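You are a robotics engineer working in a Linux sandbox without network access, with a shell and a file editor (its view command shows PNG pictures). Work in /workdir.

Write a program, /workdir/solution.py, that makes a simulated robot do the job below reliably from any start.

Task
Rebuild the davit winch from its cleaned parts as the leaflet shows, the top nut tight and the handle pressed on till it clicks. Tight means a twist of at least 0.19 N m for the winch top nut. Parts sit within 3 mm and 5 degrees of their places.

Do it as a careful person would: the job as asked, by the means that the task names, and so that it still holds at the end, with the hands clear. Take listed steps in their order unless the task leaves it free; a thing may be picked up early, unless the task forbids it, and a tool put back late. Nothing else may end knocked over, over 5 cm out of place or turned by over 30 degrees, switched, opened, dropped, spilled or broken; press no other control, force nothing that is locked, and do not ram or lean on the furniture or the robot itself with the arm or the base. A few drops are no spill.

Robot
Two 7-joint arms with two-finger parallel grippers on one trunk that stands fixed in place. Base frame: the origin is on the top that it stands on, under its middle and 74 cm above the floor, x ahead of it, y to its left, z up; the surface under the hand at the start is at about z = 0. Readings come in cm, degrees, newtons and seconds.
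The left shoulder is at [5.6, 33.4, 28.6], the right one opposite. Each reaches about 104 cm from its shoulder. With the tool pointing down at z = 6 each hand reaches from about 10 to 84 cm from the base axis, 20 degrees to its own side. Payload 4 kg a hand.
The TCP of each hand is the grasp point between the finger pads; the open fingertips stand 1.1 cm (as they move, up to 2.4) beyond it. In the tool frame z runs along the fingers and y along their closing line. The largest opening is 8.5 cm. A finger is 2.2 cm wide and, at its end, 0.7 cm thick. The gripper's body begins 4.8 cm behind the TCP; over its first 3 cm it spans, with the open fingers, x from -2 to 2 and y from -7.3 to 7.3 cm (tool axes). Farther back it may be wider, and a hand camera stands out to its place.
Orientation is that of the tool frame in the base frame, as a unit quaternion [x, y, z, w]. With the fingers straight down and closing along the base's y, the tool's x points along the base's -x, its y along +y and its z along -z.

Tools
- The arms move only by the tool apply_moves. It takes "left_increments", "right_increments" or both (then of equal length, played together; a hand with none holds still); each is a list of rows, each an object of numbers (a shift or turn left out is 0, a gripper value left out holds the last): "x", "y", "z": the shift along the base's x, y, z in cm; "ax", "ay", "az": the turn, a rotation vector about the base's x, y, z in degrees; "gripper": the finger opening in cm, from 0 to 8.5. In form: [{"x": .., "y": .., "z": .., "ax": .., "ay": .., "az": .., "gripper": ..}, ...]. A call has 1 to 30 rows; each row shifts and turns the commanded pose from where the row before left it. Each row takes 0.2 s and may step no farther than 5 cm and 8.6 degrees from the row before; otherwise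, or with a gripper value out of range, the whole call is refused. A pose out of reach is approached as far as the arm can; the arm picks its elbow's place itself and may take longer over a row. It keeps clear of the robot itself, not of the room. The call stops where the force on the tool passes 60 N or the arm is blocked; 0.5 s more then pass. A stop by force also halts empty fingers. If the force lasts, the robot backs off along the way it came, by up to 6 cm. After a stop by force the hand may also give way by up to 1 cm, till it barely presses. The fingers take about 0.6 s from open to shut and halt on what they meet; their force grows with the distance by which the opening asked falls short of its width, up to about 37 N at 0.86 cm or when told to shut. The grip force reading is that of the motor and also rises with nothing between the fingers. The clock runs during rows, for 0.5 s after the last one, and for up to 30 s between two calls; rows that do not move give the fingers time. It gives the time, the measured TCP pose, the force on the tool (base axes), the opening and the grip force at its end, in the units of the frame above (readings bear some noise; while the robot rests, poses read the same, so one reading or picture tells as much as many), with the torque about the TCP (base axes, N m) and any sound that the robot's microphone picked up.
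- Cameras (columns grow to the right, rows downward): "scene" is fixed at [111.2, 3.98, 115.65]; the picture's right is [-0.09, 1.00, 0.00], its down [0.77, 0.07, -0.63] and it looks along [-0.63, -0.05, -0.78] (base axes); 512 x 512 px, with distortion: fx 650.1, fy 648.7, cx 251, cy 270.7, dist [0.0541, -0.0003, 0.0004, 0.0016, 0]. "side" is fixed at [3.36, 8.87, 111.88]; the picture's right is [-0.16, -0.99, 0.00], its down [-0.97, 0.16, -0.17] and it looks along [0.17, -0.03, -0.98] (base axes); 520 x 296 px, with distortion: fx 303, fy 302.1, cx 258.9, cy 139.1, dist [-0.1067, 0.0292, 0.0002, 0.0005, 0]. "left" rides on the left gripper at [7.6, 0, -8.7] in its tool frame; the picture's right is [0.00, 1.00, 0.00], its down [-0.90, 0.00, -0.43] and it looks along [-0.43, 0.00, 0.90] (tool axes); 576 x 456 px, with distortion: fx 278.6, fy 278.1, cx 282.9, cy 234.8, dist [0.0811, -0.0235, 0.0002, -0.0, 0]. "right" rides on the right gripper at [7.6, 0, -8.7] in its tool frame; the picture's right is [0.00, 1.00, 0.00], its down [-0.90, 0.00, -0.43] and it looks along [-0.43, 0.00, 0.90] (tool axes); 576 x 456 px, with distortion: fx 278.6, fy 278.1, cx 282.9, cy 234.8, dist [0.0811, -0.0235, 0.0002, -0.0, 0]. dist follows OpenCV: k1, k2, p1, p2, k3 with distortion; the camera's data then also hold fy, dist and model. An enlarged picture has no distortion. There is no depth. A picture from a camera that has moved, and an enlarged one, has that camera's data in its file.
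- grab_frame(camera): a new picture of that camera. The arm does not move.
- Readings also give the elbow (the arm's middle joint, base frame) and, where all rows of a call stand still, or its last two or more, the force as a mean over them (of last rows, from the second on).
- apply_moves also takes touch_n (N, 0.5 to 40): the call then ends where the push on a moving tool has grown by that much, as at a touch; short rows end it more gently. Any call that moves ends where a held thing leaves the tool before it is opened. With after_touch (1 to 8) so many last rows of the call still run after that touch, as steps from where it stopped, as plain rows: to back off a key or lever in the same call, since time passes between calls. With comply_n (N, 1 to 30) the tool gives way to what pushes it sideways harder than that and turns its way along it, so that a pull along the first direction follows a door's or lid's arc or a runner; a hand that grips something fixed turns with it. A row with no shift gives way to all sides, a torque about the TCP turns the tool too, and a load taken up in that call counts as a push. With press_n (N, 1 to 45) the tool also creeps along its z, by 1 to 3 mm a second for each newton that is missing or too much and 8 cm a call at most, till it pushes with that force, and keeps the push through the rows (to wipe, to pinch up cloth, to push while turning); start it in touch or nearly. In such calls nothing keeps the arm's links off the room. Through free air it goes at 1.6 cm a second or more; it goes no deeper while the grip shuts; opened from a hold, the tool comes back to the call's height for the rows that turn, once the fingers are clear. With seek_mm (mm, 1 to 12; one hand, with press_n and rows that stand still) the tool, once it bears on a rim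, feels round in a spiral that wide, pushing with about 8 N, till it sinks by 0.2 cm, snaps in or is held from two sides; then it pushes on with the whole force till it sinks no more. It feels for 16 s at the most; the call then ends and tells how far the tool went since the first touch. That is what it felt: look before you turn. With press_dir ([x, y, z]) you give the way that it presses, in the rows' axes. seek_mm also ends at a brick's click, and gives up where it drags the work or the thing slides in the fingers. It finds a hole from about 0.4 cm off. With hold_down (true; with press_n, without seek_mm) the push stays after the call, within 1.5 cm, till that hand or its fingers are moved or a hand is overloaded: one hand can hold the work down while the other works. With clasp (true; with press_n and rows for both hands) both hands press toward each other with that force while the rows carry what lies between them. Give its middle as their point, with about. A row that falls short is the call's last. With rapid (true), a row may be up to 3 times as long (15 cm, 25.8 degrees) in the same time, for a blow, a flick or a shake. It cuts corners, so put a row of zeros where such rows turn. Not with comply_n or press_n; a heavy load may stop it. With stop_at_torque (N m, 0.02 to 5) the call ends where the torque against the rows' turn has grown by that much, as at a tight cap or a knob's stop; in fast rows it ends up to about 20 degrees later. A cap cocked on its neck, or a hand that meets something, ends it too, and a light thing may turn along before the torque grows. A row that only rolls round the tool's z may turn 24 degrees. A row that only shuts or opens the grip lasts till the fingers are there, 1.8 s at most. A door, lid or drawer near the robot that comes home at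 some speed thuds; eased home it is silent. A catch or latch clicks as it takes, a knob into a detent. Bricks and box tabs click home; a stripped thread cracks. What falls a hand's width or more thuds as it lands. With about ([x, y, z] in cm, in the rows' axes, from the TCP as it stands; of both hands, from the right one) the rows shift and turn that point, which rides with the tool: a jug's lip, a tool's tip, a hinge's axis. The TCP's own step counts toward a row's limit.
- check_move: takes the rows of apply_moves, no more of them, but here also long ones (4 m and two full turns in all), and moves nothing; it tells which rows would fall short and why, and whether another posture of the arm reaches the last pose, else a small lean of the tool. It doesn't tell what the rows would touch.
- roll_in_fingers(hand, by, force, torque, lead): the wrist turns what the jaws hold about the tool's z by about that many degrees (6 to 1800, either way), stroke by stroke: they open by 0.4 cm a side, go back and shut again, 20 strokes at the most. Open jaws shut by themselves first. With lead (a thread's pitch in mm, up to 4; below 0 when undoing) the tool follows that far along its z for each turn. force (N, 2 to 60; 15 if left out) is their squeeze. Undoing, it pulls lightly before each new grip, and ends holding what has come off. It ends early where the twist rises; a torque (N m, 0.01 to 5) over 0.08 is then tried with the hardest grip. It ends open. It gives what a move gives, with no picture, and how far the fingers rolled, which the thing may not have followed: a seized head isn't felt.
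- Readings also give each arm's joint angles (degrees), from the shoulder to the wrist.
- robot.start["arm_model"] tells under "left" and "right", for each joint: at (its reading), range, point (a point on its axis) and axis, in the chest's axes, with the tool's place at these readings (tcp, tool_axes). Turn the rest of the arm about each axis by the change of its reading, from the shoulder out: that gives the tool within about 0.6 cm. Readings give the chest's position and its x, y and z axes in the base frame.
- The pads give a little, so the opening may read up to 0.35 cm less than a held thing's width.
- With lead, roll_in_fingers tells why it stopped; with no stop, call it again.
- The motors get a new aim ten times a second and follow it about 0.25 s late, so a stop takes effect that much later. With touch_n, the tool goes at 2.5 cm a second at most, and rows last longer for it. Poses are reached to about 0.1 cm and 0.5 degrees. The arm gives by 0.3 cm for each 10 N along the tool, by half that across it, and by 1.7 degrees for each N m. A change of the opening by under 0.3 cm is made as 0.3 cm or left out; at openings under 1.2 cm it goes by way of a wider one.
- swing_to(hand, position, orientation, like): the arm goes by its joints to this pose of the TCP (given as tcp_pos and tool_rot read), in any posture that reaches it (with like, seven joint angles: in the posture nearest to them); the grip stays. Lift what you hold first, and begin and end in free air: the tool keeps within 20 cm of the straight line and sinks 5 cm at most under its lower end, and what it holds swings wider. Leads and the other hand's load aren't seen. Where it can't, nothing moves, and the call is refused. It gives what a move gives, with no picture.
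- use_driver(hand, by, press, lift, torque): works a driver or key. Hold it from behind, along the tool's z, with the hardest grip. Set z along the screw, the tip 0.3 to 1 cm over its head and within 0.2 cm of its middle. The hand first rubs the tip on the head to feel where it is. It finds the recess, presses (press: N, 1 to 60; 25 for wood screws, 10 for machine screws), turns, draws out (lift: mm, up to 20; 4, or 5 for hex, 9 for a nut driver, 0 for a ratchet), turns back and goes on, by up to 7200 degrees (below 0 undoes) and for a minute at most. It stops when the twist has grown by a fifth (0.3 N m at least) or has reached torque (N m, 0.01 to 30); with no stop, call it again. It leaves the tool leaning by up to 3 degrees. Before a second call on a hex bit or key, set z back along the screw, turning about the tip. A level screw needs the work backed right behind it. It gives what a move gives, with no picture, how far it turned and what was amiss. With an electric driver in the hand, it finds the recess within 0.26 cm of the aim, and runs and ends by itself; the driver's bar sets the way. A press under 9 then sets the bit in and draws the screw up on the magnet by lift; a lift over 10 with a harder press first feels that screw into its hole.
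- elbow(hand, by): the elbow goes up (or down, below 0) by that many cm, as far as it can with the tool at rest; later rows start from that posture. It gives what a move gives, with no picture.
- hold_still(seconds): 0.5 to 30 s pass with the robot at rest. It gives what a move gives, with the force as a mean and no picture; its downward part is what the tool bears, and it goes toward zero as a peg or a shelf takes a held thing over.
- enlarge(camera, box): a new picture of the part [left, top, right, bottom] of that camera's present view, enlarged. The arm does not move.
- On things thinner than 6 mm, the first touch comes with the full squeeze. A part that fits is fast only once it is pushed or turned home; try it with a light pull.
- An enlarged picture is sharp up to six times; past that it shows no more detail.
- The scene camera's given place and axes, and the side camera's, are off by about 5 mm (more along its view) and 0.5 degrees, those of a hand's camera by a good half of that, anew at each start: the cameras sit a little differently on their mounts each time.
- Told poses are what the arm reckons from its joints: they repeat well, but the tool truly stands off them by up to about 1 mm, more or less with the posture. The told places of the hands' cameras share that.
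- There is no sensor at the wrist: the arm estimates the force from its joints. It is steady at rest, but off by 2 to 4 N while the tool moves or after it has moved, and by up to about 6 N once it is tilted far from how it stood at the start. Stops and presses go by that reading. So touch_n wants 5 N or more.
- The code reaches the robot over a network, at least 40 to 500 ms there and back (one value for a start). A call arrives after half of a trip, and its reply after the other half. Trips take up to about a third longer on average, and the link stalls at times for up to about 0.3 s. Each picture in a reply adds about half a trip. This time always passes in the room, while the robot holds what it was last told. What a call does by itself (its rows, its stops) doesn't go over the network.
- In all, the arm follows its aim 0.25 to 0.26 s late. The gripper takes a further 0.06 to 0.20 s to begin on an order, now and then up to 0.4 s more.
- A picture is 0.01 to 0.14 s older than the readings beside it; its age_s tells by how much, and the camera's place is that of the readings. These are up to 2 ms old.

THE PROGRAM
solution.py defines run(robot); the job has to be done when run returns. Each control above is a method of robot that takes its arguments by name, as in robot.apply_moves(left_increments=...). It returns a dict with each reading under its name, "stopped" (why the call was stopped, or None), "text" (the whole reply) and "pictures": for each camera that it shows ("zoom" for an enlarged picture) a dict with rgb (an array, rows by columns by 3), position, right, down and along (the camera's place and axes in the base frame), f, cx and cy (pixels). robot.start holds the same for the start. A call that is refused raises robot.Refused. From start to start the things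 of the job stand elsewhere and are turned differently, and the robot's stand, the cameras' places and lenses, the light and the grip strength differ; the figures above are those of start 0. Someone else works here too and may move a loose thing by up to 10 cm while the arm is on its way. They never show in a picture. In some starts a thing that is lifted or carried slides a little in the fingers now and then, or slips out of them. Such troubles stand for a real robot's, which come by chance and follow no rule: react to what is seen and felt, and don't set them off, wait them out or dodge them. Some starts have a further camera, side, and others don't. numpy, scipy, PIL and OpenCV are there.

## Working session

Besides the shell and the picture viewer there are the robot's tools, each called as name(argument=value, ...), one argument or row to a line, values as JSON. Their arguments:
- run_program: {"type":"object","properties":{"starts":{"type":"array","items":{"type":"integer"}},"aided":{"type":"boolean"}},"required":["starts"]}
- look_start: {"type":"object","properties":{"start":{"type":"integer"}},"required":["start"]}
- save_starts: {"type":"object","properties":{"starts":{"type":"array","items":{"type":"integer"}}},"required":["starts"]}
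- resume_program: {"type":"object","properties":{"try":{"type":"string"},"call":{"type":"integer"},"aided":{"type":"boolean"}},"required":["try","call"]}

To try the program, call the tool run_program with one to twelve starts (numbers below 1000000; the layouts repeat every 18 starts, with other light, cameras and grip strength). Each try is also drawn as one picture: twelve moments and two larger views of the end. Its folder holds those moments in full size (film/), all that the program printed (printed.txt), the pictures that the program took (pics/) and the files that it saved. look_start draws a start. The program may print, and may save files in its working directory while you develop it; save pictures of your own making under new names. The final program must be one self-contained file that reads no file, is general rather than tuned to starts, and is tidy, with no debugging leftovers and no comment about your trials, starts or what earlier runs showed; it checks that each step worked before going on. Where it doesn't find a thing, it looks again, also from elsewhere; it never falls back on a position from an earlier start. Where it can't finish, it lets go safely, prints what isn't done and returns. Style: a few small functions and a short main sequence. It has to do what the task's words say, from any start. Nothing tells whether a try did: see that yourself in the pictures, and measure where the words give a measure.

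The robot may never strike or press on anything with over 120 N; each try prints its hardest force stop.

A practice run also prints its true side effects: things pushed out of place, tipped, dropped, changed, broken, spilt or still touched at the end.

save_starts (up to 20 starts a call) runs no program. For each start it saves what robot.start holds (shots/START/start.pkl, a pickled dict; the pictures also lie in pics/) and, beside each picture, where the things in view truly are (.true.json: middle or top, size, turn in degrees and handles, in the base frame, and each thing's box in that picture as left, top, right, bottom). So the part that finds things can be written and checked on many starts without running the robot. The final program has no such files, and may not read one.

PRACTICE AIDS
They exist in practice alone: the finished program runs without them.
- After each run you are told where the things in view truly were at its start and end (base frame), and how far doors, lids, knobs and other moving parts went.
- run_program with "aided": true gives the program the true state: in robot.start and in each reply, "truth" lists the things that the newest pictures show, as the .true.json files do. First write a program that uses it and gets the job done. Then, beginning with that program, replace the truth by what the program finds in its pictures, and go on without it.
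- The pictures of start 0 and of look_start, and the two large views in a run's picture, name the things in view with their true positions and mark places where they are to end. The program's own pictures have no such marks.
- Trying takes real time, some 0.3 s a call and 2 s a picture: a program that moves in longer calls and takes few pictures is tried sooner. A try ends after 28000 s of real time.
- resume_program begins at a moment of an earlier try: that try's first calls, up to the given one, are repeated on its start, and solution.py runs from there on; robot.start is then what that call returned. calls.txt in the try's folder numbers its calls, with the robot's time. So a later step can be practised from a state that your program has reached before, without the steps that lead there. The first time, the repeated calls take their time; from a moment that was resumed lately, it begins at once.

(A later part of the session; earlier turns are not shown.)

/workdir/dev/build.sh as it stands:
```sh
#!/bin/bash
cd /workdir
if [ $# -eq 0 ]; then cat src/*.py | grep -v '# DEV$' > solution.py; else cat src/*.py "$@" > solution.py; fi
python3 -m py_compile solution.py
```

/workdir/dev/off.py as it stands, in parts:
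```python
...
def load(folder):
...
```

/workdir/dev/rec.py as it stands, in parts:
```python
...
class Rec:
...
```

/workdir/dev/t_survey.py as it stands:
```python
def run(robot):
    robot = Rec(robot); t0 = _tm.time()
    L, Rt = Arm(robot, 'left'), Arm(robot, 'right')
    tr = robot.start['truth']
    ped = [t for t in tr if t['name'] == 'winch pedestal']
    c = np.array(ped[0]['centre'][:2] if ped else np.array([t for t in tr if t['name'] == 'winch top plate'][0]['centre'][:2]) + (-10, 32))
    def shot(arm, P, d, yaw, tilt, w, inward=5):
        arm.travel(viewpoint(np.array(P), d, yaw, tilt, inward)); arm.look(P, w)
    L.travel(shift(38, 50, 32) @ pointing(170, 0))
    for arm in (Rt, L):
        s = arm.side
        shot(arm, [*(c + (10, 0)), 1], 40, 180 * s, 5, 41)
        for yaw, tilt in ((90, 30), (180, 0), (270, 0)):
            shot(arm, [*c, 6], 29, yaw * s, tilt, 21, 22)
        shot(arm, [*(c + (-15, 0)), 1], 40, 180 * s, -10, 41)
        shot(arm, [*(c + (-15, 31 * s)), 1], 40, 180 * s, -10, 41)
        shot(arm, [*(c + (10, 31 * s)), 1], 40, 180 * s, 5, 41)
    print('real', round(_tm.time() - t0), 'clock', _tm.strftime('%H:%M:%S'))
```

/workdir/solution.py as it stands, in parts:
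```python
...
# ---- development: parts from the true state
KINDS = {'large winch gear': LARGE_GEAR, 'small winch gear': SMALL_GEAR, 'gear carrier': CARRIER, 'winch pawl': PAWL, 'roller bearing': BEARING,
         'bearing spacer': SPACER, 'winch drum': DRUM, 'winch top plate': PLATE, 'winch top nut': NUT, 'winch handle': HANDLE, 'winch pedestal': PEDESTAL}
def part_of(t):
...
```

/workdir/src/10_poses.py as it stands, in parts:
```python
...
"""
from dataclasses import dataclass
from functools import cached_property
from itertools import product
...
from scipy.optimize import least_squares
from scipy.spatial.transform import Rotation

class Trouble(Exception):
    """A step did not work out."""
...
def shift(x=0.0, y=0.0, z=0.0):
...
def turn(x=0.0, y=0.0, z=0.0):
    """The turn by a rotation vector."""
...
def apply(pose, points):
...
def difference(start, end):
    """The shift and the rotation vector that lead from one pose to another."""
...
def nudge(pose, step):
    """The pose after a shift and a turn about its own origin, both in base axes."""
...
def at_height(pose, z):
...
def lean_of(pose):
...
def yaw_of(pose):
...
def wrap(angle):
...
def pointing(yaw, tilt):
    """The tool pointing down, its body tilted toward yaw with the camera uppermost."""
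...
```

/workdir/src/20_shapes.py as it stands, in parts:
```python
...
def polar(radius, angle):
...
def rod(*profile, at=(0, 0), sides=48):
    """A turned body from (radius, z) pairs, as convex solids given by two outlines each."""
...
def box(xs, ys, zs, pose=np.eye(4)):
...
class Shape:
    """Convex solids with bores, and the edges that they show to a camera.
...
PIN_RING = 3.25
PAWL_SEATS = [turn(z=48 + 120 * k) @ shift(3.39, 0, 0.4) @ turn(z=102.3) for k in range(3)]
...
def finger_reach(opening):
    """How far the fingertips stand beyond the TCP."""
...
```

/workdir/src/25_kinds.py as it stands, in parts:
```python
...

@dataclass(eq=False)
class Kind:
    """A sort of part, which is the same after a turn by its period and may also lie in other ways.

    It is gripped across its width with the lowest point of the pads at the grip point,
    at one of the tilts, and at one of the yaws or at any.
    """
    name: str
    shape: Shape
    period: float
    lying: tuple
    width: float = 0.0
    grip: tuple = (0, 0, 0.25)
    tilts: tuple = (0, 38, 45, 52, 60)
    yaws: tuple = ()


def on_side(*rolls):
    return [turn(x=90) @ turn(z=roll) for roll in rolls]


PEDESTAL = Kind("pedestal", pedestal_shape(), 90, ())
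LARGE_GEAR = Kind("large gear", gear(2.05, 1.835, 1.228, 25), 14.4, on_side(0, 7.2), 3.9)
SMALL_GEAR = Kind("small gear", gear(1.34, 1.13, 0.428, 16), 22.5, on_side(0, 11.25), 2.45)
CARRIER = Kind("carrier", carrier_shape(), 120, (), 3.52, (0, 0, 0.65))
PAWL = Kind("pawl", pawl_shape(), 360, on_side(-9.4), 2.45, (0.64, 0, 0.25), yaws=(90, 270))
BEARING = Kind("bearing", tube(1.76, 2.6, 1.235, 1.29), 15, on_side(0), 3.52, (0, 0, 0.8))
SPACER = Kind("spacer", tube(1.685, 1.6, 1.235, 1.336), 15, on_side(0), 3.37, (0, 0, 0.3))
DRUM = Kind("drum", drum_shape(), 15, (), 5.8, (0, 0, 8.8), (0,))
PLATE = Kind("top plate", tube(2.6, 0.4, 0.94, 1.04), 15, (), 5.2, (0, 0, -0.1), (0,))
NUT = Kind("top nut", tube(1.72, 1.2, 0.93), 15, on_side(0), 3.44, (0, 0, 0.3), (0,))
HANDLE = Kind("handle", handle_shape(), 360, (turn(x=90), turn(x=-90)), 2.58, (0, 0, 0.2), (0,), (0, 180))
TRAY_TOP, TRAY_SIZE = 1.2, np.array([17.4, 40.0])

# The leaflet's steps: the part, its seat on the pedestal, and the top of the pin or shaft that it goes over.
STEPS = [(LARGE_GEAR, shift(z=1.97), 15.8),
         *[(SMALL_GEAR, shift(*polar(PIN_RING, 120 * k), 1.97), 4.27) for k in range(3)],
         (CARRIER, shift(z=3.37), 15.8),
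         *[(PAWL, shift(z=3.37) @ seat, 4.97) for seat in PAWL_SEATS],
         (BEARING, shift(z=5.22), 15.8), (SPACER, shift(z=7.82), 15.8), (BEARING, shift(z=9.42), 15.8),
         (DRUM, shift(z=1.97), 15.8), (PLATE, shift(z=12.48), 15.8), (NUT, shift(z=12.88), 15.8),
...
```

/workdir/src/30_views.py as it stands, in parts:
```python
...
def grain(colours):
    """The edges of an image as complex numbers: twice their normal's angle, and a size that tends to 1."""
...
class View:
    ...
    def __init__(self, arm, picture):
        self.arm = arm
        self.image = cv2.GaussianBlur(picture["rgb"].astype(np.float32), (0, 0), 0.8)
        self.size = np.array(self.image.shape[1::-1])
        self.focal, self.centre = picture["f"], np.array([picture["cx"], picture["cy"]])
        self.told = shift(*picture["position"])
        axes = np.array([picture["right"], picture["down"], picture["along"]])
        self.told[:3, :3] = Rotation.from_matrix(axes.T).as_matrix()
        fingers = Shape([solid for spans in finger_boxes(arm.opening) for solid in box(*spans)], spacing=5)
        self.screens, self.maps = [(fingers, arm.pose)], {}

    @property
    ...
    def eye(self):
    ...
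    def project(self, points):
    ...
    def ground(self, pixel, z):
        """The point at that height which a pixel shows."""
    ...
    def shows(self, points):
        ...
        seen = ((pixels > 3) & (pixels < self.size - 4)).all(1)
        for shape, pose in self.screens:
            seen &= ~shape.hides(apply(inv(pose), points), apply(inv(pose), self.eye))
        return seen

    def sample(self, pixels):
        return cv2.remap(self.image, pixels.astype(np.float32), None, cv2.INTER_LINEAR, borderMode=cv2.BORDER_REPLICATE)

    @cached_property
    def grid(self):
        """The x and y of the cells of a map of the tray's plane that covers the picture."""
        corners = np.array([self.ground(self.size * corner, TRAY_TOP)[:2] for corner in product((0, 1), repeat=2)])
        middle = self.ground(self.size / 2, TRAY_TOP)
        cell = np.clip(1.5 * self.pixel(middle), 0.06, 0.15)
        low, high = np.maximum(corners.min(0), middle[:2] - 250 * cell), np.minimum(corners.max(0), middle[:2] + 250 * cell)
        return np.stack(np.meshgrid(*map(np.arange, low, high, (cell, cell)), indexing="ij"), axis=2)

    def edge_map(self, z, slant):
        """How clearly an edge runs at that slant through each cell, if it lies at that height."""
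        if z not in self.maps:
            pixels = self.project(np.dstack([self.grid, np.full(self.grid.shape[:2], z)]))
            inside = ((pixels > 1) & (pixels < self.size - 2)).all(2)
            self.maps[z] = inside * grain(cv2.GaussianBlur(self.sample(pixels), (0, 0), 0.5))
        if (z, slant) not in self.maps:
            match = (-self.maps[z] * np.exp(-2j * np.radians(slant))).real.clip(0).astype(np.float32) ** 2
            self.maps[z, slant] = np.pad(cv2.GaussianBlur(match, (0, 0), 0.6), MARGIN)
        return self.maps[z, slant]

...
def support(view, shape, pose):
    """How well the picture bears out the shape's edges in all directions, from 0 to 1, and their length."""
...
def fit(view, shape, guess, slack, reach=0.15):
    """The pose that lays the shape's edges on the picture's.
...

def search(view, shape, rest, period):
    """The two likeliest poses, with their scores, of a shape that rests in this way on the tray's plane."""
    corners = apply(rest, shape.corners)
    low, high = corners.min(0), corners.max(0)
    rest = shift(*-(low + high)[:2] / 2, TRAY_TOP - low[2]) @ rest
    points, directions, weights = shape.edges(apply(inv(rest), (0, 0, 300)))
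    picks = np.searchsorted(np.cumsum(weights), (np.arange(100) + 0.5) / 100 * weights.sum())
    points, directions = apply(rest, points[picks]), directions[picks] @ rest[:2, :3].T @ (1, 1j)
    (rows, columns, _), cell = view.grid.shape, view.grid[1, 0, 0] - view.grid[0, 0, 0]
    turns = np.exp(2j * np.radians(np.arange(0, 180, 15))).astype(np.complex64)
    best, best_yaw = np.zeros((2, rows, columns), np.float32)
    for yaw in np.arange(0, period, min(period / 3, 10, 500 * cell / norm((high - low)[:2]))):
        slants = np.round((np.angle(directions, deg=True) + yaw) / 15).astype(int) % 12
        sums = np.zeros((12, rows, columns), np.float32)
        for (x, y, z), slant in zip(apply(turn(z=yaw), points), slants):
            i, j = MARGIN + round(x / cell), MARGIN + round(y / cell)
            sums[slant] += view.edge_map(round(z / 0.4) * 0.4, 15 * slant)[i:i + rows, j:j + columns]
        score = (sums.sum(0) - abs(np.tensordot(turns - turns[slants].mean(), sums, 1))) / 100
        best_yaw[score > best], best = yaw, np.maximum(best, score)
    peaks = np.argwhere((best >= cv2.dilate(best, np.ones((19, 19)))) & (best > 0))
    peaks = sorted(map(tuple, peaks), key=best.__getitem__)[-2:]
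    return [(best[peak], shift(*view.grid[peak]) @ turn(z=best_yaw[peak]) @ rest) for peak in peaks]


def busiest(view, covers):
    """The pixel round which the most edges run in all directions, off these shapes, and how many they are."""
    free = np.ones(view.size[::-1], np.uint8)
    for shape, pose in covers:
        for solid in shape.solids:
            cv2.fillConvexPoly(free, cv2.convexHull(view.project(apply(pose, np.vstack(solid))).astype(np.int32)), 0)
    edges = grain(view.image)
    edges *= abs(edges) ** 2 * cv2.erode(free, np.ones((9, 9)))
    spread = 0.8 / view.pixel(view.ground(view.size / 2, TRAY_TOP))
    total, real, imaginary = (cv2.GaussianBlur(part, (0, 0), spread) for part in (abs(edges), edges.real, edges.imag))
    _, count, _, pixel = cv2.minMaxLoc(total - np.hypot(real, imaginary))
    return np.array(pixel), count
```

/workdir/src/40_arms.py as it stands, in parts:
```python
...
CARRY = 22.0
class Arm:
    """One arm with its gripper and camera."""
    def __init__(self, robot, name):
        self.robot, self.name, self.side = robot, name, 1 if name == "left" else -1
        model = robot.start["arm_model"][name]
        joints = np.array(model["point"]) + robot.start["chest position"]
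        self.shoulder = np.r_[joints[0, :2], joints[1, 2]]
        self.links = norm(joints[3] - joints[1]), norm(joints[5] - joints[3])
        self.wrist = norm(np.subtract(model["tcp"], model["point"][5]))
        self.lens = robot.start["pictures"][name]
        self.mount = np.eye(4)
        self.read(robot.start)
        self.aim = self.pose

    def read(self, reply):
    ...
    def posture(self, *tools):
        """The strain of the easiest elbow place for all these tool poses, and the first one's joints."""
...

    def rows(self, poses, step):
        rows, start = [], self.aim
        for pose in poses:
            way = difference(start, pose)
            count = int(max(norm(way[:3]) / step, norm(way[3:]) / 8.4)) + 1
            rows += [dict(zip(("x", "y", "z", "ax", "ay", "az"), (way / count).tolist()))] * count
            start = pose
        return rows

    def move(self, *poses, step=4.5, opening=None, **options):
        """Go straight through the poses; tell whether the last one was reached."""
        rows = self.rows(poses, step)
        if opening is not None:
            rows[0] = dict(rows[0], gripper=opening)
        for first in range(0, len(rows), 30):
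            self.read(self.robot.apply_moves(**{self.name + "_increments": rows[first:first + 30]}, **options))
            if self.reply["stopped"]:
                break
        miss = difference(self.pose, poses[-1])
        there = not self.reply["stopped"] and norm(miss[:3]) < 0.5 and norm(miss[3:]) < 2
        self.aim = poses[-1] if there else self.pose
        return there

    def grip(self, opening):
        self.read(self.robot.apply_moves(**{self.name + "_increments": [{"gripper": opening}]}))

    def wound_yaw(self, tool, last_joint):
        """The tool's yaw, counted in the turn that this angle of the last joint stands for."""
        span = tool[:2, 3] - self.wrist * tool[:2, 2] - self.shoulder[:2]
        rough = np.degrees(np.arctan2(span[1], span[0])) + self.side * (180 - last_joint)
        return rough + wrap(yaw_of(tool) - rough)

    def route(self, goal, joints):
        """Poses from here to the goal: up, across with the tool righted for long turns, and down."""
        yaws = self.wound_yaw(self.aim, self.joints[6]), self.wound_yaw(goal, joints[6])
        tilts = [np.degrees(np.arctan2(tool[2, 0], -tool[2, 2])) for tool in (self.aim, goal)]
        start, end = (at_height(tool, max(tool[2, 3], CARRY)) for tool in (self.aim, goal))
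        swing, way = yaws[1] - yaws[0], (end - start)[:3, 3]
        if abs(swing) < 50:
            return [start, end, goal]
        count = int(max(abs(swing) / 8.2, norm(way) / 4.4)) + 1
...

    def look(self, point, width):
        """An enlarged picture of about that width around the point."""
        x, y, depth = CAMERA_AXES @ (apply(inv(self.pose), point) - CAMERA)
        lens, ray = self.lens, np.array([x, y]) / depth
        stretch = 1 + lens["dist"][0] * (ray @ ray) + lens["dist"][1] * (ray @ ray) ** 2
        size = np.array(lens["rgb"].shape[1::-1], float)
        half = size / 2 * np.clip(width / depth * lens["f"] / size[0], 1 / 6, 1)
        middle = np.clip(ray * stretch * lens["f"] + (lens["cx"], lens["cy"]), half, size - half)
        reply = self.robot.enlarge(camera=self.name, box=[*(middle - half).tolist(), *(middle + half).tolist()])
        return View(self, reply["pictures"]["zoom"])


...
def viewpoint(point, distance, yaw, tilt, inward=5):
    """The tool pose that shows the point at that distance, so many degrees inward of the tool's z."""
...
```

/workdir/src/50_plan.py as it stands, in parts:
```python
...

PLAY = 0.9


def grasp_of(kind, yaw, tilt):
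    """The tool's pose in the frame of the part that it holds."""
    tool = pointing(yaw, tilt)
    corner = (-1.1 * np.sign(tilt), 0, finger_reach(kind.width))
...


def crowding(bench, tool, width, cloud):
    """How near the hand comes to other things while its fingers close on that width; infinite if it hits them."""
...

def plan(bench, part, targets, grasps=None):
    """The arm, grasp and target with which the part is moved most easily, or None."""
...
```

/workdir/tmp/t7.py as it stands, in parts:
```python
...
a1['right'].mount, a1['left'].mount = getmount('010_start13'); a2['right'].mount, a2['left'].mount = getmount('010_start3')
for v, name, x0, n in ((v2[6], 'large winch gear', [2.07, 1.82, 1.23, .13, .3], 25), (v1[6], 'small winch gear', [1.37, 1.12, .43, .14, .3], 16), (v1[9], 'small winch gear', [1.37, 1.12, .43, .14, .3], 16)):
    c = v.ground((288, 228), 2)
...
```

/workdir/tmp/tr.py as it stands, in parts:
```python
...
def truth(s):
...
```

```bash
cd /workdir && python3 - <<'EOF'
import re
def sub(path, a, b, n=1):
    s = open(path).read(); assert a in s, (path, a); open(path, 'w').write(s.replace(a, b) if n == 0 else s.replace(a, b, n))
V = '/workdir/src/30_views.py'
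sub(V, "        self.screens, self.maps = [(fingers, arm.pose)], {}\n", "        self.screens = [(fingers, arm.pose)]\n        self.cover([])\n")
sub(V, "    @cached_property\n", '''    def cover(self, things):
        """Leave these placed shapes out of all searching."""
        free = np.ones(self.size[::-1], np.uint8)
        for shape, pose in things:
            for solid in shape.solids:
                cv2.fillConvexPoly(free, cv2.convexHull(self.project(apply(pose, np.vstack(solid))).astype(np.int32)), 0)
        self.free, self.maps = cv2.erode(free, np.ones((9, 9)), borderValue=0), {}

    @cached_property
''')
sub(V, '''            inside = ((pixels > 1) & (pixels < self.size - 2)).all(2)
            self.maps[z] = inside * grain(''', '''            free = cv2.remap(self.free, pixels.astype(np.float32), None, cv2.INTER_NEAREST)
            self.maps[z] = free * grain(''')
sub(V, '''def search(view, shape, rest, period):
    """The two likeliest poses, with their scores, of a shape that rests in this way on the tray's plane."""''', '''def search(view, shape, rest, period, level):
    """The two likeliest poses, with their scores, of a shape that rests in this way on that level."""''')
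sub(V, "TRAY_TOP - low[2]) @ rest", "level - low[2]) @ rest")
sub(V, "np.arange(0, period, min(period / 3, 10, 500 * cell / norm((high - low)[:2]))):", "np.arange(0, period, min(period / 3, 10, 500 * cell / norm((high - low)[:2]))) if period else [0]:")
s = open(V).read()
s = s[:s.index('def busiest')] + '''def busiest(view):
    """The pixel round which the most edges run in all directions, and their share of its surroundings."""
    edges = grain(view.image)
    edges *= abs(edges) ** 2 * view.free
    spread = 0.8 / view.pixel(view.ground(view.size / 2, TRAY_TOP))
    total, real, imaginary = (cv2.GaussianBlur(part, (0, 0), spread) for part in (abs(edges), edges.real, edges.imag))
    _, share, _, pixel = cv2.minMaxLoc((total - np.hypot(real, imaginary)) * view.free)
    return np.array(pixel), share


'''
open(V, 'w').write(s)
K = '/workdir/src/25_kinds.py'
sub(K, "), 15, ", "), 0, ", 0)
sub(K, "which is the same after a turn by its period and may also lie in other ways.", "the same after a turn by its period (0 if round), which may also lie in other ways.")
s = open(K).read()
s = s[:s.index('TRAY_TOP, TRAY_SIZE')] + '''SMALL_KINDS = LARGE_GEAR, SMALL_GEAR, PAWL, BEARING, SPACER, NUT
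BIG_KINDS = DRUM, HANDLE, CARRIER, PLATE

# The leaflet's steps: the part, its seat on the pedestal, and the top of the pin or shaft that it goes over.
# The small gears are turned so that they mesh with the large one.
STEPS = [(LARGE_GEAR, shift(z=1.97), 15.8),
         *[(SMALL_GEAR, shift(*polar(PIN_RING, angle), 1.97) @ turn(z=11.25 + angle * 41 / 16), 4.27) for angle in (0, 120, 240)],
         (CARRIER, shift(z=3.37), 15.8),
         *[(PAWL, shift(z=3.37) @ seat, 4.97) for seat in PAWL_SEATS],
         (BEARING, shift(z=5.22), 15.8), (SPACER, shift(z=7.82), 15.8), (BEARING, shift(z=9.42), 15.8),
         (DRUM, shift(z=1.97), 15.8), (PLATE, shift(z=12.48), 15.8), (NUT, shift(z=12.88), 15.8),
         (HANDLE, shift(z=14.3) @ turn(z=-90), 15.8)]


@dataclass(eq=False)
class Part:
    kind: Kind
    pose: np.ndarray
    support: float = 0.0
    seated: bool = False

    @property
    def middle(self):
        return apply(self.pose, self.kind.shape.middle)


'''
open(K, 'w').write(s)
sub('/workdir/src/10_poses.py', "from dataclasses import dataclass\n", "from dataclasses import dataclass\n")
sub('/workdir/src/10_poses.py', "from scipy.spatial.transform", "from scipy.spatial import cKDTree\nfrom scipy.spatial.transform")

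A = '/workdir/src/40_arms.py'
s = open(A).read()
s = s.replace('''        self.mount = np.eye(4)
        self.read(robot.start)
        self.aim = self.pose
''', '''        self.mount, self.load = np.eye(4), None
        self.read(robot.start)
''')
a, b = s.index('    def rows(self'), s.index('    def look(self')
s = s[:a] + '''    def rows(self, poses, step):
        rows, start = [], self.pose
        for pose in poses:
            way = difference(start, pose)
            count = int(max(norm(way[:3]) / step, norm(way[3:]) / 8.4)) + 1
            rows += [dict(zip(("x", "y", "z", "ax", "ay", "az"), (way / count).tolist()))] * count
            start = pose
        return rows

    def play(self, rows, **options):
        self.read(self.robot.apply_moves(**{self.name + "_increments": rows}, **options))
        log('    play', self.name, len(rows), options, self.reply['t'], self.pose[:3, 3], self.force, self.opening, self.reply['stopped'])  # DEV
        if self.load and self.opening < self.load.kind.width - 0.5:
            raise Trouble(f"the {self.load.kind.name} is not in the fingers")

    def move(self, *poses, step=4.5, **options):
        """Go straight through the poses; tell whether the last one was reached."""
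        rows = self.rows(poses, step)
        for first in range(0, len(rows), 30):
            self.play(rows[first:first + 30], **options)
            if self.reply["stopped"]:
                return False
        miss = difference(self.pose, poses[-1])
        return norm(miss[:3]) < 0.7 and norm(miss[3:]) < 2.5

    def settle(self, pose):
        """Go to a pose close by as exactly as the arm can."""
        for _ in range(4):
            self.move(pose, step=1.5)
            miss = difference(self.pose, pose)
            if norm(miss[:2]) < 0.05 and norm(miss[3:]) < 0.5:
                break

    def grip(self, opening):
        self.play([{"gripper": min(opening, 8.5)}])

    def rise(self, height=CARRY):
        if self.pose[2, 3] < height - 1:
            self.move(at_height(self.pose, height))

    def wound_yaw(self, tool, last_joint):
        """The tool's yaw, counted in the turn that this angle of the last joint stands for."""
        span = tool[:2, 3] - self.wrist * tool[:2, 2] - self.shoulder[:2]
        rough = np.degrees(np.arctan2(span[1], span[0])) + self.side * (180 - last_joint)
        return rough + wrap(yaw_of(tool) - rough)

    def route(self, goal, joints):
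        """Poses from here to the goal: up, across and down. Long turns are made upright, in the open."""
        yaws = self.wound_yaw(self.pose, self.joints[6]), self.wound_yaw(goal, joints[6])
        start, end = (at_height(tool, max(tool[2, 3], CARRY)) for tool in (self.pose, goal))
        if abs(yaws[1] - yaws[0]) < 50:
            return [start, end, goal]
        middle = np.array([35, 16 * self.side, 50])
        places = [middle + np.clip(tool[:3, 3] - middle, (-9, -28, -28), (9, 28, 0)) for tool in (start, end)]
        turning = np.linspace(*np.c_[places, yaws], int(abs(yaws[1] - yaws[0]) / 40) + 2)
        return [start, *[shift(x, y, z) @ pointing(yaw, 0) for x, y, z, yaw in turning], end, goal]

    def travel(self, goal, *onward):
        """Go to a pose above the work, in a posture from which the onward poses can be reached."""
        strain, joints = self.posture(goal, *onward)
        if strain == np.inf:
            raise Trouble("a pose is out of reach")
        if self.move(*self.route(goal, joints)) and self.can_follow(*onward):
            return
        log('SWING', self.name, goal[:3, 3], self.joints, joints)  # DEV
        if self.reply["stopped"]:
            raise Trouble("the arm met something on its way")
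        self.rise(CARRY + 6)
        high = at_height(goal, max(goal[2, 3], CARRY + 6))
        try:
            self.read(self.robot.swing_to(hand=self.name, position=high[:3, 3].tolist(), like=joints.tolist(),
                                          orientation=Rotation.from_matrix(high[:3, :3]).as_quat().tolist()))
        except self.robot.Refused:
            raise Trouble("the arm cannot swing there") from None
        if not (self.move(goal) and self.can_follow(*onward)):
            raise Trouble("the arm does not get there")

    def park(self):
        spot = shift(34, 50 * self.side, 42) @ pointing(150 * self.side, 0)
        if norm(difference(self.pose, spot)) > 5:
            self.travel(spot)

    def can_follow(self, *poses):
        return not poses or "fall short" not in self.robot.check_move(
            **{self.name + "_increments": self.rows(poses, 30)[:30]})["text"]

    def rest(self):
        self.read(self.robot.hold_still(seconds=0.5))

''' + s[b:]
open(A, 'w').write(s)
EOF
cat > src/45_bench.py <<'EOF'
# ---------------------------------------------------------------- the bench

TRAY_TOP = 1.2
TRAY_RIM = Shape([solid for side in (1, -1) for solid in box((16.6 * side, 17.4 * side), (-40, 40), (-1.2, 0.6))
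                  + box((-17.4, 17.4), (39.15 * side, 40 * side), (-1.2, 0.6))], spacing=0.3)
PLATE_STAND = Shape(rod((1.7, 0), (1.7, 0.9), at=(10, -32)) + rod((0.6, 0.9), (0.6, 2), at=(10, -32)))
LEAFLET = Shape([solid for z in range(0, 30, 3) for solid in box((0, 0.1), (-21, 21), (z, z + 3))], plain=True,
                marks=[np.array([(0, -21, 0), (0, 21, 0), (0, 21, 29.7), (0, -21, 29.7)])], spacing=0.5)
POST = Shape(rod(*[(5, z) for z in range(0, 31, 3)], sides=24), spacing=1)


class Bench:
    """The arms, and all that is known of the things on the table."""

    def __init__(self, robot):
        self.robot, self.arms = robot, [Arm(robot, "left"), Arm(robot, "right")]
        self.arm, self.base, self.parts = None, None, []
        self.fixtures = [(POST, np.eye(4))] + [(POST, shift(*arm.shoulder[:2])) for arm in self.arms]

    def floor(self, points):
        """The height of the table, the tray, the plate's stand or the pedestal under these points."""
        x, y, _ = apply(inv(self.base), points).T
        levels = [(np.hypot(x, y) < 5.46, 3.17), (np.maximum(abs(x), abs(y)) < 7.5, 2.03),
                  (np.hypot(x - 10, y + 32) < 1.7, 2.1), ((abs(x) < 17) & (abs(y) < 39.6), TRAY_TOP)]
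        return np.select(*zip(*levels), 0.0)[()]

    def things(self, without=None):
        """The shapes and poses of everything but that part."""
        return [(PEDESTAL.shape, self.base), (TRAY_RIM, self.base), *self.fixtures,
                *[(part.kind.shape, part.pose) for part in self.parts if part is not without]]

    def cloud(self, without):
        return np.vstack([apply(pose, shape.cloud) for shape, pose in self.things(without) + [(PLATE_STAND, self.base)]])

    def loose(self, kind):
        return sorted((part for part in self.parts if part.kind is kind and not part.seated), key=lambda part: -part.support)

    def lacks(self, kind):
        return sum(step[0] is kind for step in STEPS) > sum(part.kind is kind for part in self.parts)

    def use(self, arm):
        """Move the other arm out of this one's way."""
        if arm is not self.arm:
            self.arms[arm is self.arms[0]].park()
            self.arm = arm
        return arm


EOF
cat > src/48_find.py <<'EOF'
# ---------------------------------------------------------------- finding

SURE = 0.4


def spot_pedestal(view):
    """The pedestal's pose in this picture alone."""
    shape = PEDESTAL.shape
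    for _, guess in search(view, shape, np.eye(4), 90, TRAY_TOP)[::-1]:
        pose = fit(view, shape, guess, (1, 1, 2, 3), 0.3)
        pose = max((pose @ turn(z=yaw) for yaw in range(0, 360, 90)), key=lambda pose: support(view, shape, pose))
        log('pedestal', difference(np.eye(4), pose), support(view, shape, pose))  # DEV
        if support(view, shape, pose)[0] > SURE:
            return pose
    raise Trouble("the pedestal is not to be seen")


def calibrate(bench, arm):
    """Work out from three views of the pedestal where it stands, and how this camera sits on its hand."""
    middle, views = bench.base[:3, 3] + (0, 0, 5), []
    for yaw, tilt in (90, 30), (180, 0), (270, 0):
        bench.use(arm).travel(viewpoint(middle, 29, yaw * arm.side, tilt, 22))
        arm.rest()
        views.append(arm.look(middle, 22))
    poses = [spot_pedestal(view) for view in views]
    marks = [(6, 0, 1), (-6, 0, 1), (0, 6, 1), (0, -6, 1), (0, 0, 15)]
    pixels = [view.project(apply(pose, marks)) for view, pose in zip(views, poses)]

    def misses(values):
        arm.mount = nudge(np.eye(4), values[:6])
        bench.base = shift(*values[6:8], TRAY_TOP) @ turn(z=values[8])
        return np.r_[np.ravel([view.project(apply(bench.base, marks)) for view in views]) - np.ravel(pixels), values[:6]]

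    if abs(misses(least_squares(misses, np.r_[np.zeros(6), poses[0][:2, 3], yaw_of(poses[0])]).x)).max() > 4:
        raise Trouble("the views of the pedestal disagree")
    log('calib', arm.name, difference(np.eye(4), arm.mount), difference(np.eye(4), bench.base))  # DEV


def find_leaflet(bench, view):
    """Note where the leaflet stands behind the tray, so as to keep clear of it."""
    poses = [fit(view, LEAFLET, bench.base @ shift(18.55, y, -TRAY_TOP) @ turn(y=27), (1, 0.05, 1, 2), 0.7)
             for y in np.arange(-25, 25, 1.0)]
    bench.fixtures.append((LEAFLET, max(poses, key=lambda pose: support(view, LEAFLET, pose))))
    log('leaflet', bench.fixtures[-1][1][:3, 3], np.sort([support(view, LEAFLET, pose)[0] for pose in poses])[-8:])  # DEV


def get_bearings(bench):
    """Find the pedestal and the leaflet, and calibrate both cameras."""
    arm = bench.use(bench.arms[1])
    for y, yaw in (0, -180), (-15, -150), (15, -210), (0, -120):
        try:
            point = np.array([42, y, TRAY_TOP])
            arm.travel(viewpoint(point, 45, yaw, 5))
            wide = arm.look(point, 75)
            bench.base = spot_pedestal(arm.look(point - (7, 0, 0), 50))
            calibrate(bench, arm)
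            calibrate(bench, bench.arms[0])
            return find_leaflet(bench, wide)
        except Trouble:
            bench.use(arm)
    raise Trouble("the pedestal was not found")


def sighting(view, kind, guess, slack, reach):
    """The part fitted near the guess, after the length of edge that it explains."""
    pose = fit(view, kind.shape, guess, slack, reach)
    quality, length = support(view, kind.shape, pose)
    return (quality - 0.2) * length, Part(kind, pose, quality)


def identify(bench, view, point, kinds, known=None):
    """The part of these kinds that best explains a picture round the point, or None."""
    view.cover(bench.things(known))
    level, flat = bench.floor(point), []
    guesses = [(score, kind, pose) for kind in kinds
               for rest, period in [(np.eye(4), kind.period)] + [(rest, 360) for rest in kind.lying]
               for score, pose in search(view, kind.shape, rest, period, level)]
    for _, kind, pose in sorted(guesses, key=lambda guess: guess[0])[-8:]:
        middle = apply(pose, kind.shape.middle)
        lowered = view.ground(view.project(middle), middle[2] + bench.floor(middle) - level)
        flat.append(sighting(view, kind, shift(*(lowered - middle)) @ pose, (1, 0.02, 0.3, 10), 0.15))
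    flat = sorted(flat, key=lambda found: found[0])[-3:]
    starts = [(part.kind, shift(*part.middle) @ turn(*lean) @ shift(*-part.middle) @ part.pose)
              for _, part in flat for lean in ((0, 0), (16, 0), (-16, 0), (0, 16), (0, -16))]
    starts += [(known.kind, known.pose)] if known else []
    leaning = [sighting(view, kind, pose, (1, 0.5, 15, 10), 0.2) for kind, pose in starts]
    _, part = max(flat + [(0.85 * evidence, part) for evidence, part in leaning], key=lambda found: found[0], default=(0, None))
    log_found(bench, view, point, flat, leaning, part)  # DEV
    return part if part and part.support > SURE else None


def scan(bench, arm, view, least):
    """Bring what is known of the loose parts in this picture up to date."""
    for part in [part for part in bench.parts if not part.seated and view.shows(part.middle[None])[0]]:
        if sighting(view, part.kind, part.pose, (0.2, 0.1, 1, 5), 0.1)[1].support < 0.25:
            bench.parts.remove(part)
    for kind in filter(bench.lacks, BIG_KINDS):
        view.cover(bench.things())
        guesses = [guess for rest, period in [(np.eye(4), kind.period)] + [(rest, 360) for rest in kind.lying]
                   for guess in search(view, kind.shape, rest, period, TRAY_TOP)]
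        score, pose = max(guesses, key=lambda guess: guess[0], default=(0, None))
        if score > 1.5 * least:
            point = apply(pose, kind.shape.middle)
            bench.parts += filter(None, [identify(bench, arm.look(point, max(kind.shape.size) + 8), point, [kind])])
    tried = []
    while len(tried) < 14 and any(map(bench.lacks, SMALL_KINDS)):
        view.cover(bench.things() + tried)
        pixel, share = busiest(view)
        if share < least:
            break
        point = view.ground(pixel, TRAY_TOP + 1)
        bench.parts += filter(None, [identify(bench, arm.look(point, 11), point, SMALL_KINDS)])
        tried.append((SMALL_GEAR.shape, shift(*point[:2], TRAY_TOP)))


def survey(bench, wanted, near, least=0.1, yaw=180):
    """Look over the table, beginning near that point, until no part of the wanted kinds is lacking."""
    cells = [(apply(bench.base, (x, y, 0)), tilt) for x, tilt in ((9, 5), (-15, -10)) for y in (31, 0, -31)]
    for point, tilt in sorted(cells, key=lambda cell: norm(cell[0] - near)):
        if not any(map(bench.lacks, wanted)):
            break
        across = point[1] - bench.base[1, 3]
        arm = bench.use(bench.arm if abs(across) < 15 else bench.arms[int(across < 0)])
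        arm.travel(viewpoint(point, 40, yaw * arm.side, tilt))
        arm.rest()
        scan(bench, arm, arm.look(point, 41), least)


EOF
python3 - <<'EOF'
s = open('/workdir/src/50_plan.py').read()
a, b = s.index('def grasp_of'), s.index('def crowding')
s = s[:a] + '''def grasp_of(point, width, yaw, tilt):
    """The tool's pose that has the lowest point of the pads at this point when they hold that width."""
    tool = pointing(yaw, tilt)
    return shift(*(point - tool[:3, :3] @ (-1.1 * np.sign(tilt), 0, finger_reach(width)))) @ tool


def grasps(bench, part):
    """The ways to hold a part: one of its equal poses, and the tool's pose in that frame."""
    kind = part.kind
    if lean_of(part.pose) < 45:
        yaws = kind.yaws or np.arange(0, 360, kind.period if 0 < kind.period < 30 else 15)
        return [(part.pose, grasp_of(kind.grip, kind.width, yaw, tilt)) for yaw in yaws for tilt in kind.tilts]
    flipped = part.pose @ shift(z=kind.shape.size[2]) @ turn(x=180)
    point = np.array((15, 0, 3.5) if kind is HANDLE else kind.grip) - (0, 0, 0.15)
    depth = min(0.4, part.middle[2] - bench.floor(part.middle) - 0.53)
    return [(pose, grasp_of(point - depth * pose[2, :3], kind.width, np.angle(pose[2, :2] @ (1, 1j), deg=True), 80))
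            for pose in ([part.pose] if kind is HANDLE else [part.pose, flipped])]


def placing(kind, target, grasp):
    """The tool's pose that sets a part on the target; one that is held from its side comes down on an edge."""
    tool = target @ grasp
    if tool[2, 2] < -np.cos(np.radians(STEEPEST)):
        return tool
    tool = shift(*tool[:3, 3]) @ pointing(yaw_of(tool), STEEPEST)
    return shift(z=target[2, 3] - apply(tool @ inv(grasp), kind.shape.corners)[:, 2].min()) @ tool


''' + s[b:]
s = s.replace("PLAY = 0.9\n", "PLAY, STEEPEST = 0.9, 63\n")
s = s[:s.index('def plan(')] + '''@dataclass
class Plan:
    cost: float
    arm: Arm
    part: Part
    pick: np.ndarray
    place: np.ndarray


def plan(bench, part, targets, pose=None):
    """The easiest way to move a part, from where it is or from that pose, to one of the targets; or None."""
    kind, cloud, known = part.kind, bench.cloud(part), {}
    turns = np.arange(0, 360, kind.period or 15)

    def effort(arm, tool, grasp):
        key = arm, *tool.round(2).ravel()
        if key not in known:
            known[key] = arm.posture(tool, at_height(tool, max(CARRY, tool[2, 3] + 8)))[0]
            if known[key] < np.inf:
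                own = apply(inv(grasp), kind.shape.cloud)
                own = apply(tool, own[abs(own[:, 1]) > kind.width / 2 + 0.25])
                known[key] += crowding(bench, tool, kind.width, np.vstack([cloud, own]))
        return known[key]

    picks = [(effort(arm, start @ grasp, grasp) + 1 + grasp[2, 2] + 0.5 * (arm is not bench.arm), arm, start @ grasp, grasp)
             for arm in bench.arms for start, grasp in grasps(bench, part if pose is None else Part(kind, pose))]
    best = Plan(np.inf, None, part, None, None)
    for cost, arm, pick, grasp in sorted(picks, key=lambda option: option[0]):
        if cost >= best.cost:
            break
        for target, yaw in product(targets, turns):
            place = placing(kind, target @ turn(z=yaw), grasp)
            total = cost + effort(arm, place, grasp) + abs(wrap(yaw_of(place) - yaw_of(pick))) / 360
            if total < best.cost:
                best = Plan(total, arm, part, pick, place)
    return best if best.arm else None


def plan_aside(bench, part, seat):
    """A way to move a part to a free place on the tray from which it can be taken to its seat; or None."""
    kind, others = part.kind, cKDTree(bench.cloud(part)[:, :2])
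    spots = [bench.base @ shift(x, y) for x in range(-12, 13, 4) for y in range(-34, 35, 4)]
    spots.sort(key=lambda spot: 0.04 * norm(spot[:3, 3] - part.middle) - min(7, others.query(spot[:2, 3])[0]))
    plans = []
    for spot in spots[:16]:
        poses = [spot @ turn(z=yaw) @ shift(*-kind.shape.middle[:2]) for yaw in np.arange(0, kind.period or 1, 30)]
        poses = [pose for pose in poses if others.query(apply(pose, kind.shape.cloud)[:, :2])[0].min() > 1.5
                 and plan(bench, part, [seat], pose)]
        plans += filter(None, [plan(bench, part, poses)])
        if len(plans) == 3:
            break
    return min(plans, key=lambda way: way.cost, default=None)


'''
open('/workdir/src/50_plan.py', 'w').write(s)
EOF
cat > src/60_handling.py <<'EOF'
# ---------------------------------------------------------------- handling

def pick_up(bench, way):
    """Look again at a part and lift it. Returns its pose in the hand and its goal, or None if it lies otherwise."""
    arm, part, kind = bench.use(way.arm), way.part, way.part.kind
    arm.rise()
    arm.grip(kind.width + PLAY)
    arm.travel(shift(z=6) @ way.pick, way.pick)
    arm.rest()
    seen = identify(bench, arm.look(part.middle, max(kind.shape.size) + 6), part.middle, [kind], part)
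    if not seen:
        bench.parts.remove(part)
        return None
    part.pose, grasp = min(grasps(bench, seen), key=lambda option: norm(option[0] @ option[1] - way.pick))
    tool = part.pose @ grasp
    moved = difference(way.pick, tool)
    log('  moved', moved)  # DEV
    if norm(moved[:3]) > 0.4 or norm(moved[3:]) > 8:
        return None
    above = shift(*2.2 * (part.pose[:3, 2] if lean_of(part.pose) < 45 else np.array([0, 0, 1]))) @ tool
    arm.settle(above)
    arm.move(tool, step=0.6, touch_n=9)
    if norm(difference(arm.pose, tool)[:3]) > 0.3:
        raise Trouble(f"the fingers met something at the {kind.name}")
    arm.load = part
    arm.grip(0)
    held = inv(arm.pose) @ part.pose
    if arm.opening > kind.width + 0.3:
        raise Trouble(f"the {kind.name} sits askew in the fingers")
    arm.move(above, step=1)
    arm.rise(max(CARRY, 19 - held[:3, 3] @ arm.pose[2, :3]))
    return held, way.place @ inv(grasp)


def let_go(arm, pose):
    """Open the fingers a little and lift them off the part, which now has that pose."""
    part, arm.load = arm.load, None
    part.pose = pose
    arm.grip(part.kind.width + PLAY)
    arm.move(shift(z=2.5) @ arm.pose, step=1)


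def set_down(arm, held, goal):
    """Stand the held part on the tray."""
    tool = goal @ inv(held)
    arm.travel(shift(z=3) @ tool, tool)
    arm.move(shift(z=-0.3) @ tool, step=0.5, touch_n=7)
    let_go(arm, shift(*(arm.pose @ held)[:2, 3], TRAY_TOP) @ turn(z=yaw_of(goal)))


def measure_held(bench, arm, held):
    """Measure how the part sits in the hand. Returns that, and how far the pedestal seems shifted from here."""
    part, shape = arm.load, arm.load.kind.shape
    arm.rest()
    part.pose = arm.pose @ held
    view = arm.look(apply(part.pose, (0, 0, shape.size[2] * 0.8)), 2 * shape.size[1] + 7)
    _, seen = sighting(view, part.kind, part.pose, (0.3, 0.3, 3, 5), 0.2)
    log_held(bench, view, part, seen)  # DEV
    if seen.support < 0.3:
        raise Trouble(f"the {part.kind.name} is not seen in the fingers")
    part.pose = seen.pose
    view.screens += [(other.kind.shape, other.pose) for other in bench.parts if other.seated or other is part]
    base = fit(view, PEDESTAL.shape, bench.base, (0.1, 0.02, 0.02, 0.3))
    log('  base', difference(bench.base, base), support(view, PEDESTAL.shape, base))  # DEV
    return inv(arm.pose) @ part.pose, base @ inv(bench.base)


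def lower(bench, arm, held, goal, top, sink=0.2):
    """Lower the held part over the pin or shaft whose top is given, until it rests at the goal."""
    for _ in range(4):
        arm.travel(at_height(goal, top + 1.2) @ inv(held), goal @ inv(held))
        held, error = measure_held(bench, arm, held)
        tool = error @ goal @ inv(held)
        arm.settle(shift(z=top + 0.5 - goal[2, 3]) @ tool)
        arm.move(shift(z=-sink) @ tool, step=0.5, touch_n=14)
        log('  lowered', difference(tool, arm.pose))  # DEV
        if arm.pose[2, 3] - tool[2, 3] < 0.25:
            return held
    raise Trouble(f"the {arm.load.kind.name} does not go on")


def mount(bench, arm, held, goal, top):
    part = arm.load
    if part.kind in (NUT, HANDLE):  # DEV
        return experiment(bench, arm, held, goal, top)  # DEV
    lower(bench, arm, held, goal, top, 0 if part.kind is PLATE else 0.2)
    let_go(arm, shift(z=-FALL.get(part.kind, 0)) @ goal)
    part.seated = True
    arm.move(shift(z=4) @ arm.pose)
    arm.rest()
    view = arm.look(part.middle, max(part.kind.shape.size) + 6)
    view.screens.append((PEDESTAL.shape, bench.base))
    _, seen = sighting(view, part.kind, part.pose, (0.2, 0.3, 2, 5), 0.15)
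    log_held(bench, view, part, seen, 'RESULT')  # DEV


FALL = {PLATE: 0.4}


def recover(bench):
    """Free the working hand after a mishap."""
    arm = bench.arm
    part, arm.load = arm.load, None
    if part:
        bench.parts.remove(part)
        arm.grip(part.kind.width + PLAY)
    arm.rise()


def do_step(bench, kind, seat, top):
    """Bring a part of this kind to its seat, by way of a free place if need be."""
    near = bench.base[:3, 3]
    for attempt in range(10):
        try:
            survey(bench, [kind], near)
            target = bench.base @ shift(z=FALL.get(kind, 0)) @ seat
            parts = bench.loose(kind)
            direct = [way for way in (plan(bench, part, [target]) for part in parts if lean_of(part.pose) < 45) if way]
            ways = direct or [way for way in (plan_aside(bench, part, target) for part in parts) if way]
            if not ways:
                raise Trouble(f"no {kind.name} is within reach")
            way = min(ways, key=lambda way: way.cost)
            near = way.part.middle
            log_plan(bench, way, direct)  # DEV
            taken = pick_up(bench, way)
            if taken and direct:
                return mount(bench, way.arm, *taken, TRAY_TOP + top)
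            if taken:
                set_down(way.arm, *taken)
        except Trouble as trouble:
            log('TROUBLE', trouble, 'call', bench.robot.n)  # DEV
            recover(bench)
    raise Trouble(f"the {kind.name} could not be fitted")


def run(robot):
    robot = Rec(robot)  # DEV
    bench, done = Bench(robot), 0
    try:
        get_bearings(bench)
        survey(bench, SMALL_KINDS + BIG_KINDS, apply(bench.base, (0, 40, 0)))
        log_survey(bench)  # DEV
        for step in STEPS:
            do_step(bench, *step)
            done += 1
    except Trouble as trouble:
        print(f"Stopped: {trouble}. Not fitted: {', '.join(step[0].name for step in STEPS[done:])}.")
    for arm in bench.arms:
        arm.park()
EOF
cat > dev/truth.py <<'EOF'

# ---- development: logging against the true state
np.set_printoptions(precision=2, suppress=True, linewidth=200)
KINDS = {'large winch gear': LARGE_GEAR, 'small winch gear': SMALL_GEAR, 'gear carrier': CARRIER, 'winch pawl': PAWL, 'roller bearing': BEARING,
         'bearing spacer': SPACER, 'winch drum': DRUM, 'winch top plate': PLATE, 'winch top nut': NUT, 'winch handle': HANDLE, 'winch pedestal': PEDESTAL}
def part_of(t):
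    k = KINDS[t['name']]
    yaw = 0 if not k.period else t['yaw'] + (90 if k in (CARRIER, PEDESTAL) else 0)
    return Part(k, shift(*t['centre']) @ turn(z=yaw) @ shift(*-k.shape.middle))
def fmt(x):
    if isinstance(x, (float, np.floating)): return f'{x:.2f}'
    if isinstance(x, tuple): return '(' + ' '.join(map(fmt, x)) + ')'
    return str(x)
def log(*a):
    with open('log.txt', 'a') as f: print(*map(fmt, a), file=f)
def truth_near(bench, point, kind=None):
    ts = [t for t in bench.robot.last.get('truth', []) if t['name'] in KINDS and (kind is None or KINDS[t['name']] is kind)]
    return min(ts, key=lambda t: norm(np.subtract(t['centre'], point))) if ts else None
def versus(bench, part, kind=None):
    t = truth_near(bench, part.middle, kind)
    return t and f"true {KINDS[t['name']].name} off {part.middle - t['centre']} tilt {t['tilt']} yaw {t['yaw']}"
def log_found(bench, view, point, flat, leaning, part):
    if part is None: return log('  found nothing', point)
    log('  found' if part.support > SURE else '  reject', bench.robot.n, part.kind.name, part.support, part.middle, 'lean', round(lean_of(part.pose)), 'yaw', round(yaw_of(part.pose)), versus(bench, part),
        '|', *[f'{p.kind.name[:7]}{"L" if lean_of(p.pose) > 45 else ""}:{e:.1f}/{p.support:.2f}' for e, p in flat], 'lean', max(e for e, p in leaning))
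def log_held(bench, view, part, seen, what='  held'):
    log(what, bench.robot.n, part.kind.name, seen.support, difference(part.pose, seen.pose), versus(bench, seen, part.kind))
def log_plan(bench, way, direct):
    log('PLAN', 'direct' if direct else 'aside', way.part.kind.name, way.arm.name, way.cost, way.part.middle, 'tilt', round(180 - lean_of(way.pick)), 'yaw', round(yaw_of(way.pick)), round(yaw_of(way.place)), way.place[:3, 3], 'call', bench.robot.n, 't', way.arm.reply['t'])
def log_survey(bench):
    log('SURVEY', len(bench.parts), 'lacks', [k.name for k in SMALL_KINDS + BIG_KINDS if bench.lacks(k)], 'call', bench.robot.n)
EOF
cat > dev/t_exp.py <<'EOF'
def experiment(bench, arm, held, goal, top):
    part = arm.load; robot = bench.robot
    arm.travel(at_height(goal, top + 1.2) @ inv(held), goal @ inv(held))
    held, error = measure_held(bench, arm, held)
    tool = error @ goal @ inv(held)
    arm.settle(shift(z=top + 0.5 - goal[2, 3]) @ tool)
    log('EXP before touch', robot.n)
    arm.move(shift(z=-0.2) @ tool, step=0.3, touch_n=8)
    log('EXP touch', robot.n, difference(tool, arm.pose), arm.reply['text'])
    if part.kind is NUT:
        for k in range(4):
            arm.read(robot.roll_in_fingers(hand=arm.name, by=1440, lead=1.75, torque=0.25))
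            log('EXP roll', robot.n, difference(tool, arm.pose), arm.reply['text'])
            arm.look(goal[:3, 3], 8); log(truth_near(bench, goal[:3, 3], NUT))
    else:
        arm.move(shift(z=-1.5) @ tool, step=0.3, touch_n=40)
        log('EXP press', robot.n, difference(tool, arm.pose), arm.reply['text'])
    let_go(arm, goal); part.seated = True
    arm.move(shift(z=4) @ arm.pose); arm.look(goal[:3, 3], 12); log(truth_near(bench, goal[:3, 3], part.kind))
EOF
dev/build.sh dev/rec.py dev/truth.py dev/t_exp.py
cat > tmp/t4.py <<'EOF'
exec(open('/workdir/dev/off.py').read()); exec(open('/workdir/dev/truth.py').read())
sys.path.insert(0, '/workdir/tmp'); from tr import truth
LEAF = {0: .1, 1: -.4, 5: -12.2, 6: -2.1, 12: -4.7, 17: -6.7}
def make(s):
    robot = types.SimpleNamespace(start=pickle.load(open(f'/workdir/shots/{s}/start.pkl', 'rb')))
    b = Bench(robot); T = truth(s)
    for t in T:
        if t['name'] not in KINDS or 'pedestal' in t['name']: continue
        p = part_of(t)
        if t['tilt'] == 90: p.pose = shift(*t['centre']) @ turn(z=t['yaw']) @ p.kind.lying[0] @ shift(*-p.kind.shape.middle)
        b.parts.append(p)
    ped = [t['centre'][:2] for t in T if 'pedestal' in t['name']] + [np.add(t['centre'][:2], (-10, 32)) for t in T if 'plate' in t['name']]
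    b.base = shift(*ped[0], 1.2); b.fixtures.append((LEAFLET, shift(ped[0][0] + 18.55, LEAF.get(s, -3), 0) @ turn(y=27)))
    return b
for s in map(int, sys.argv[1:]):
    b = make(s); out = []; t = time.time()
    for kind, seat, top in STEPS:
        target = b.base @ shift(z=FALL.get(kind, 0)) @ seat
        for k in range(3):
            parts = b.loose(kind)
            direct = [w for w in (plan(b, p, [target]) for p in parts if lean_of(p.pose) < 45) if w]
            ways = direct or [w for w in (plan_aside(b, p, target) for p in parts) if w]
            if not ways: p = parts[0]; out.append(f'{kind.name[:7]} NONE@{p.middle[0]:.0f},{p.middle[1]:.0f}'); break
            w = min(ways, key=lambda w: w.cost); p = w.part; b.arm = w.arm
            if w.cost > 4.5 or not direct: out.append(f'{kind.name[:7]} {"" if direct else "ASIDE"} {w.arm.name[0]} t{180 - lean_of(w.pick):.0f} c{w.cost:.1f}')
            if direct: break
            st, g = min(grasps(b, p), key=lambda o: norm(o[0] @ o[1] - w.pick)); goal = w.place @ inv(g)
            p.pose = shift(*goal[:2, 3], 1.2) @ turn(z=yaw_of(goal))
        p.pose, p.seated = b.base @ seat, True
    print(s, round(time.time() - t), '|'.join(out), flush=True)
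EOF
python3 tmp/t4.py 0 1 2 3 4 5 6 7 8 > tmp/o1 2>&1 & python3 tmp/t4.py 9 10 11 12 13 14 15 16 17 > tmp/o2 2>&1; wait; cat tmp/o1 tmp/o2
```

```text
0 77 large g NONE@26,5|small g  l t45 c5.2|pawl NONE@30,28|pawl NONE@45,-1
1 64 large g NONE@16,15|small g  r t60 c8.5|pawl NONE@16,40|pawl NONE@16,31
2 75 large g NONE@16,-16|small g ASIDE r t0 c2.0|small g  l t52 c4.7|pawl ASIDE r t0 c1.4|pawl ASIDE r t10 c3.7|pawl NONE@16,23
3 40 large g NONE@26,15|pawl NONE@17,21
4 72 large g NONE@26,15|small g ASIDE l t38 c3.8|pawl NONE@16,38|pawl NONE@20,27
5 24 large g  l t60 c7.4|small g ASIDE r t38 c2.8|small g  l t45 c4.9|pawl ASIDE l t38 c1.9|pawl ASIDE l t38 c2.2|top nut NONE@30,-36
6 58 large g NONE@16,32|pawl ASIDE l t0 c1.4|pawl  l t38 c5.4|pawl NONE@17,4
7 48 large g NONE@16,31|small g  r t52 c5.0|small g ASIDE r t0 c3.4|pawl NONE@16,-2
8 63 large g NONE@26,15|pawl ASIDE l t0 c1.4|pawl  l t38 c5.4|pawl NONE@-1,32
9 53 large g NONE@16,19|small g  l t45 c5.1|pawl ASIDE l t38 c2.9|pawl NONE@17,25
10 77 large g NONE@31,36|small g NONE@16,40|pawl NONE@17,19|pawl NONE@20,39|top nut NONE@55,-27
11 34 large g NONE@25,9|small g ASIDE r t10 c1.8|small g ASIDE l t10 c2.8|pawl ASIDE r t0 c2.1
12 39 large g NONE@16,2|pawl NONE@37,11
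13 38 large g ASIDE r t0 c2.1|large g  r t60 c5.1|small g  l t45 c5.5|pawl NONE@16,20|pawl  r t45 c5.0
14 64 large g NONE@16,34|small g ASIDE r t0 c1.4|pawl ASIDE r t0 c2.1|pawl NONE@45,8|handle ASIDE r t10 c1.4
15 59 large g NONE@26,15|small g ASIDE r t0 c1.7|pawl ASIDE l t45 c2.4|pawl NONE@19,37
16 60 large g NONE@26,15|small g  l t60 c7.9|pawl ASIDE r t0 c3.8|pawl NONE@44,-6
17 39 large g NONE@26,15|small g ASIDE r t0 c1.4|pawl ASIDE r t0 c1.5
```

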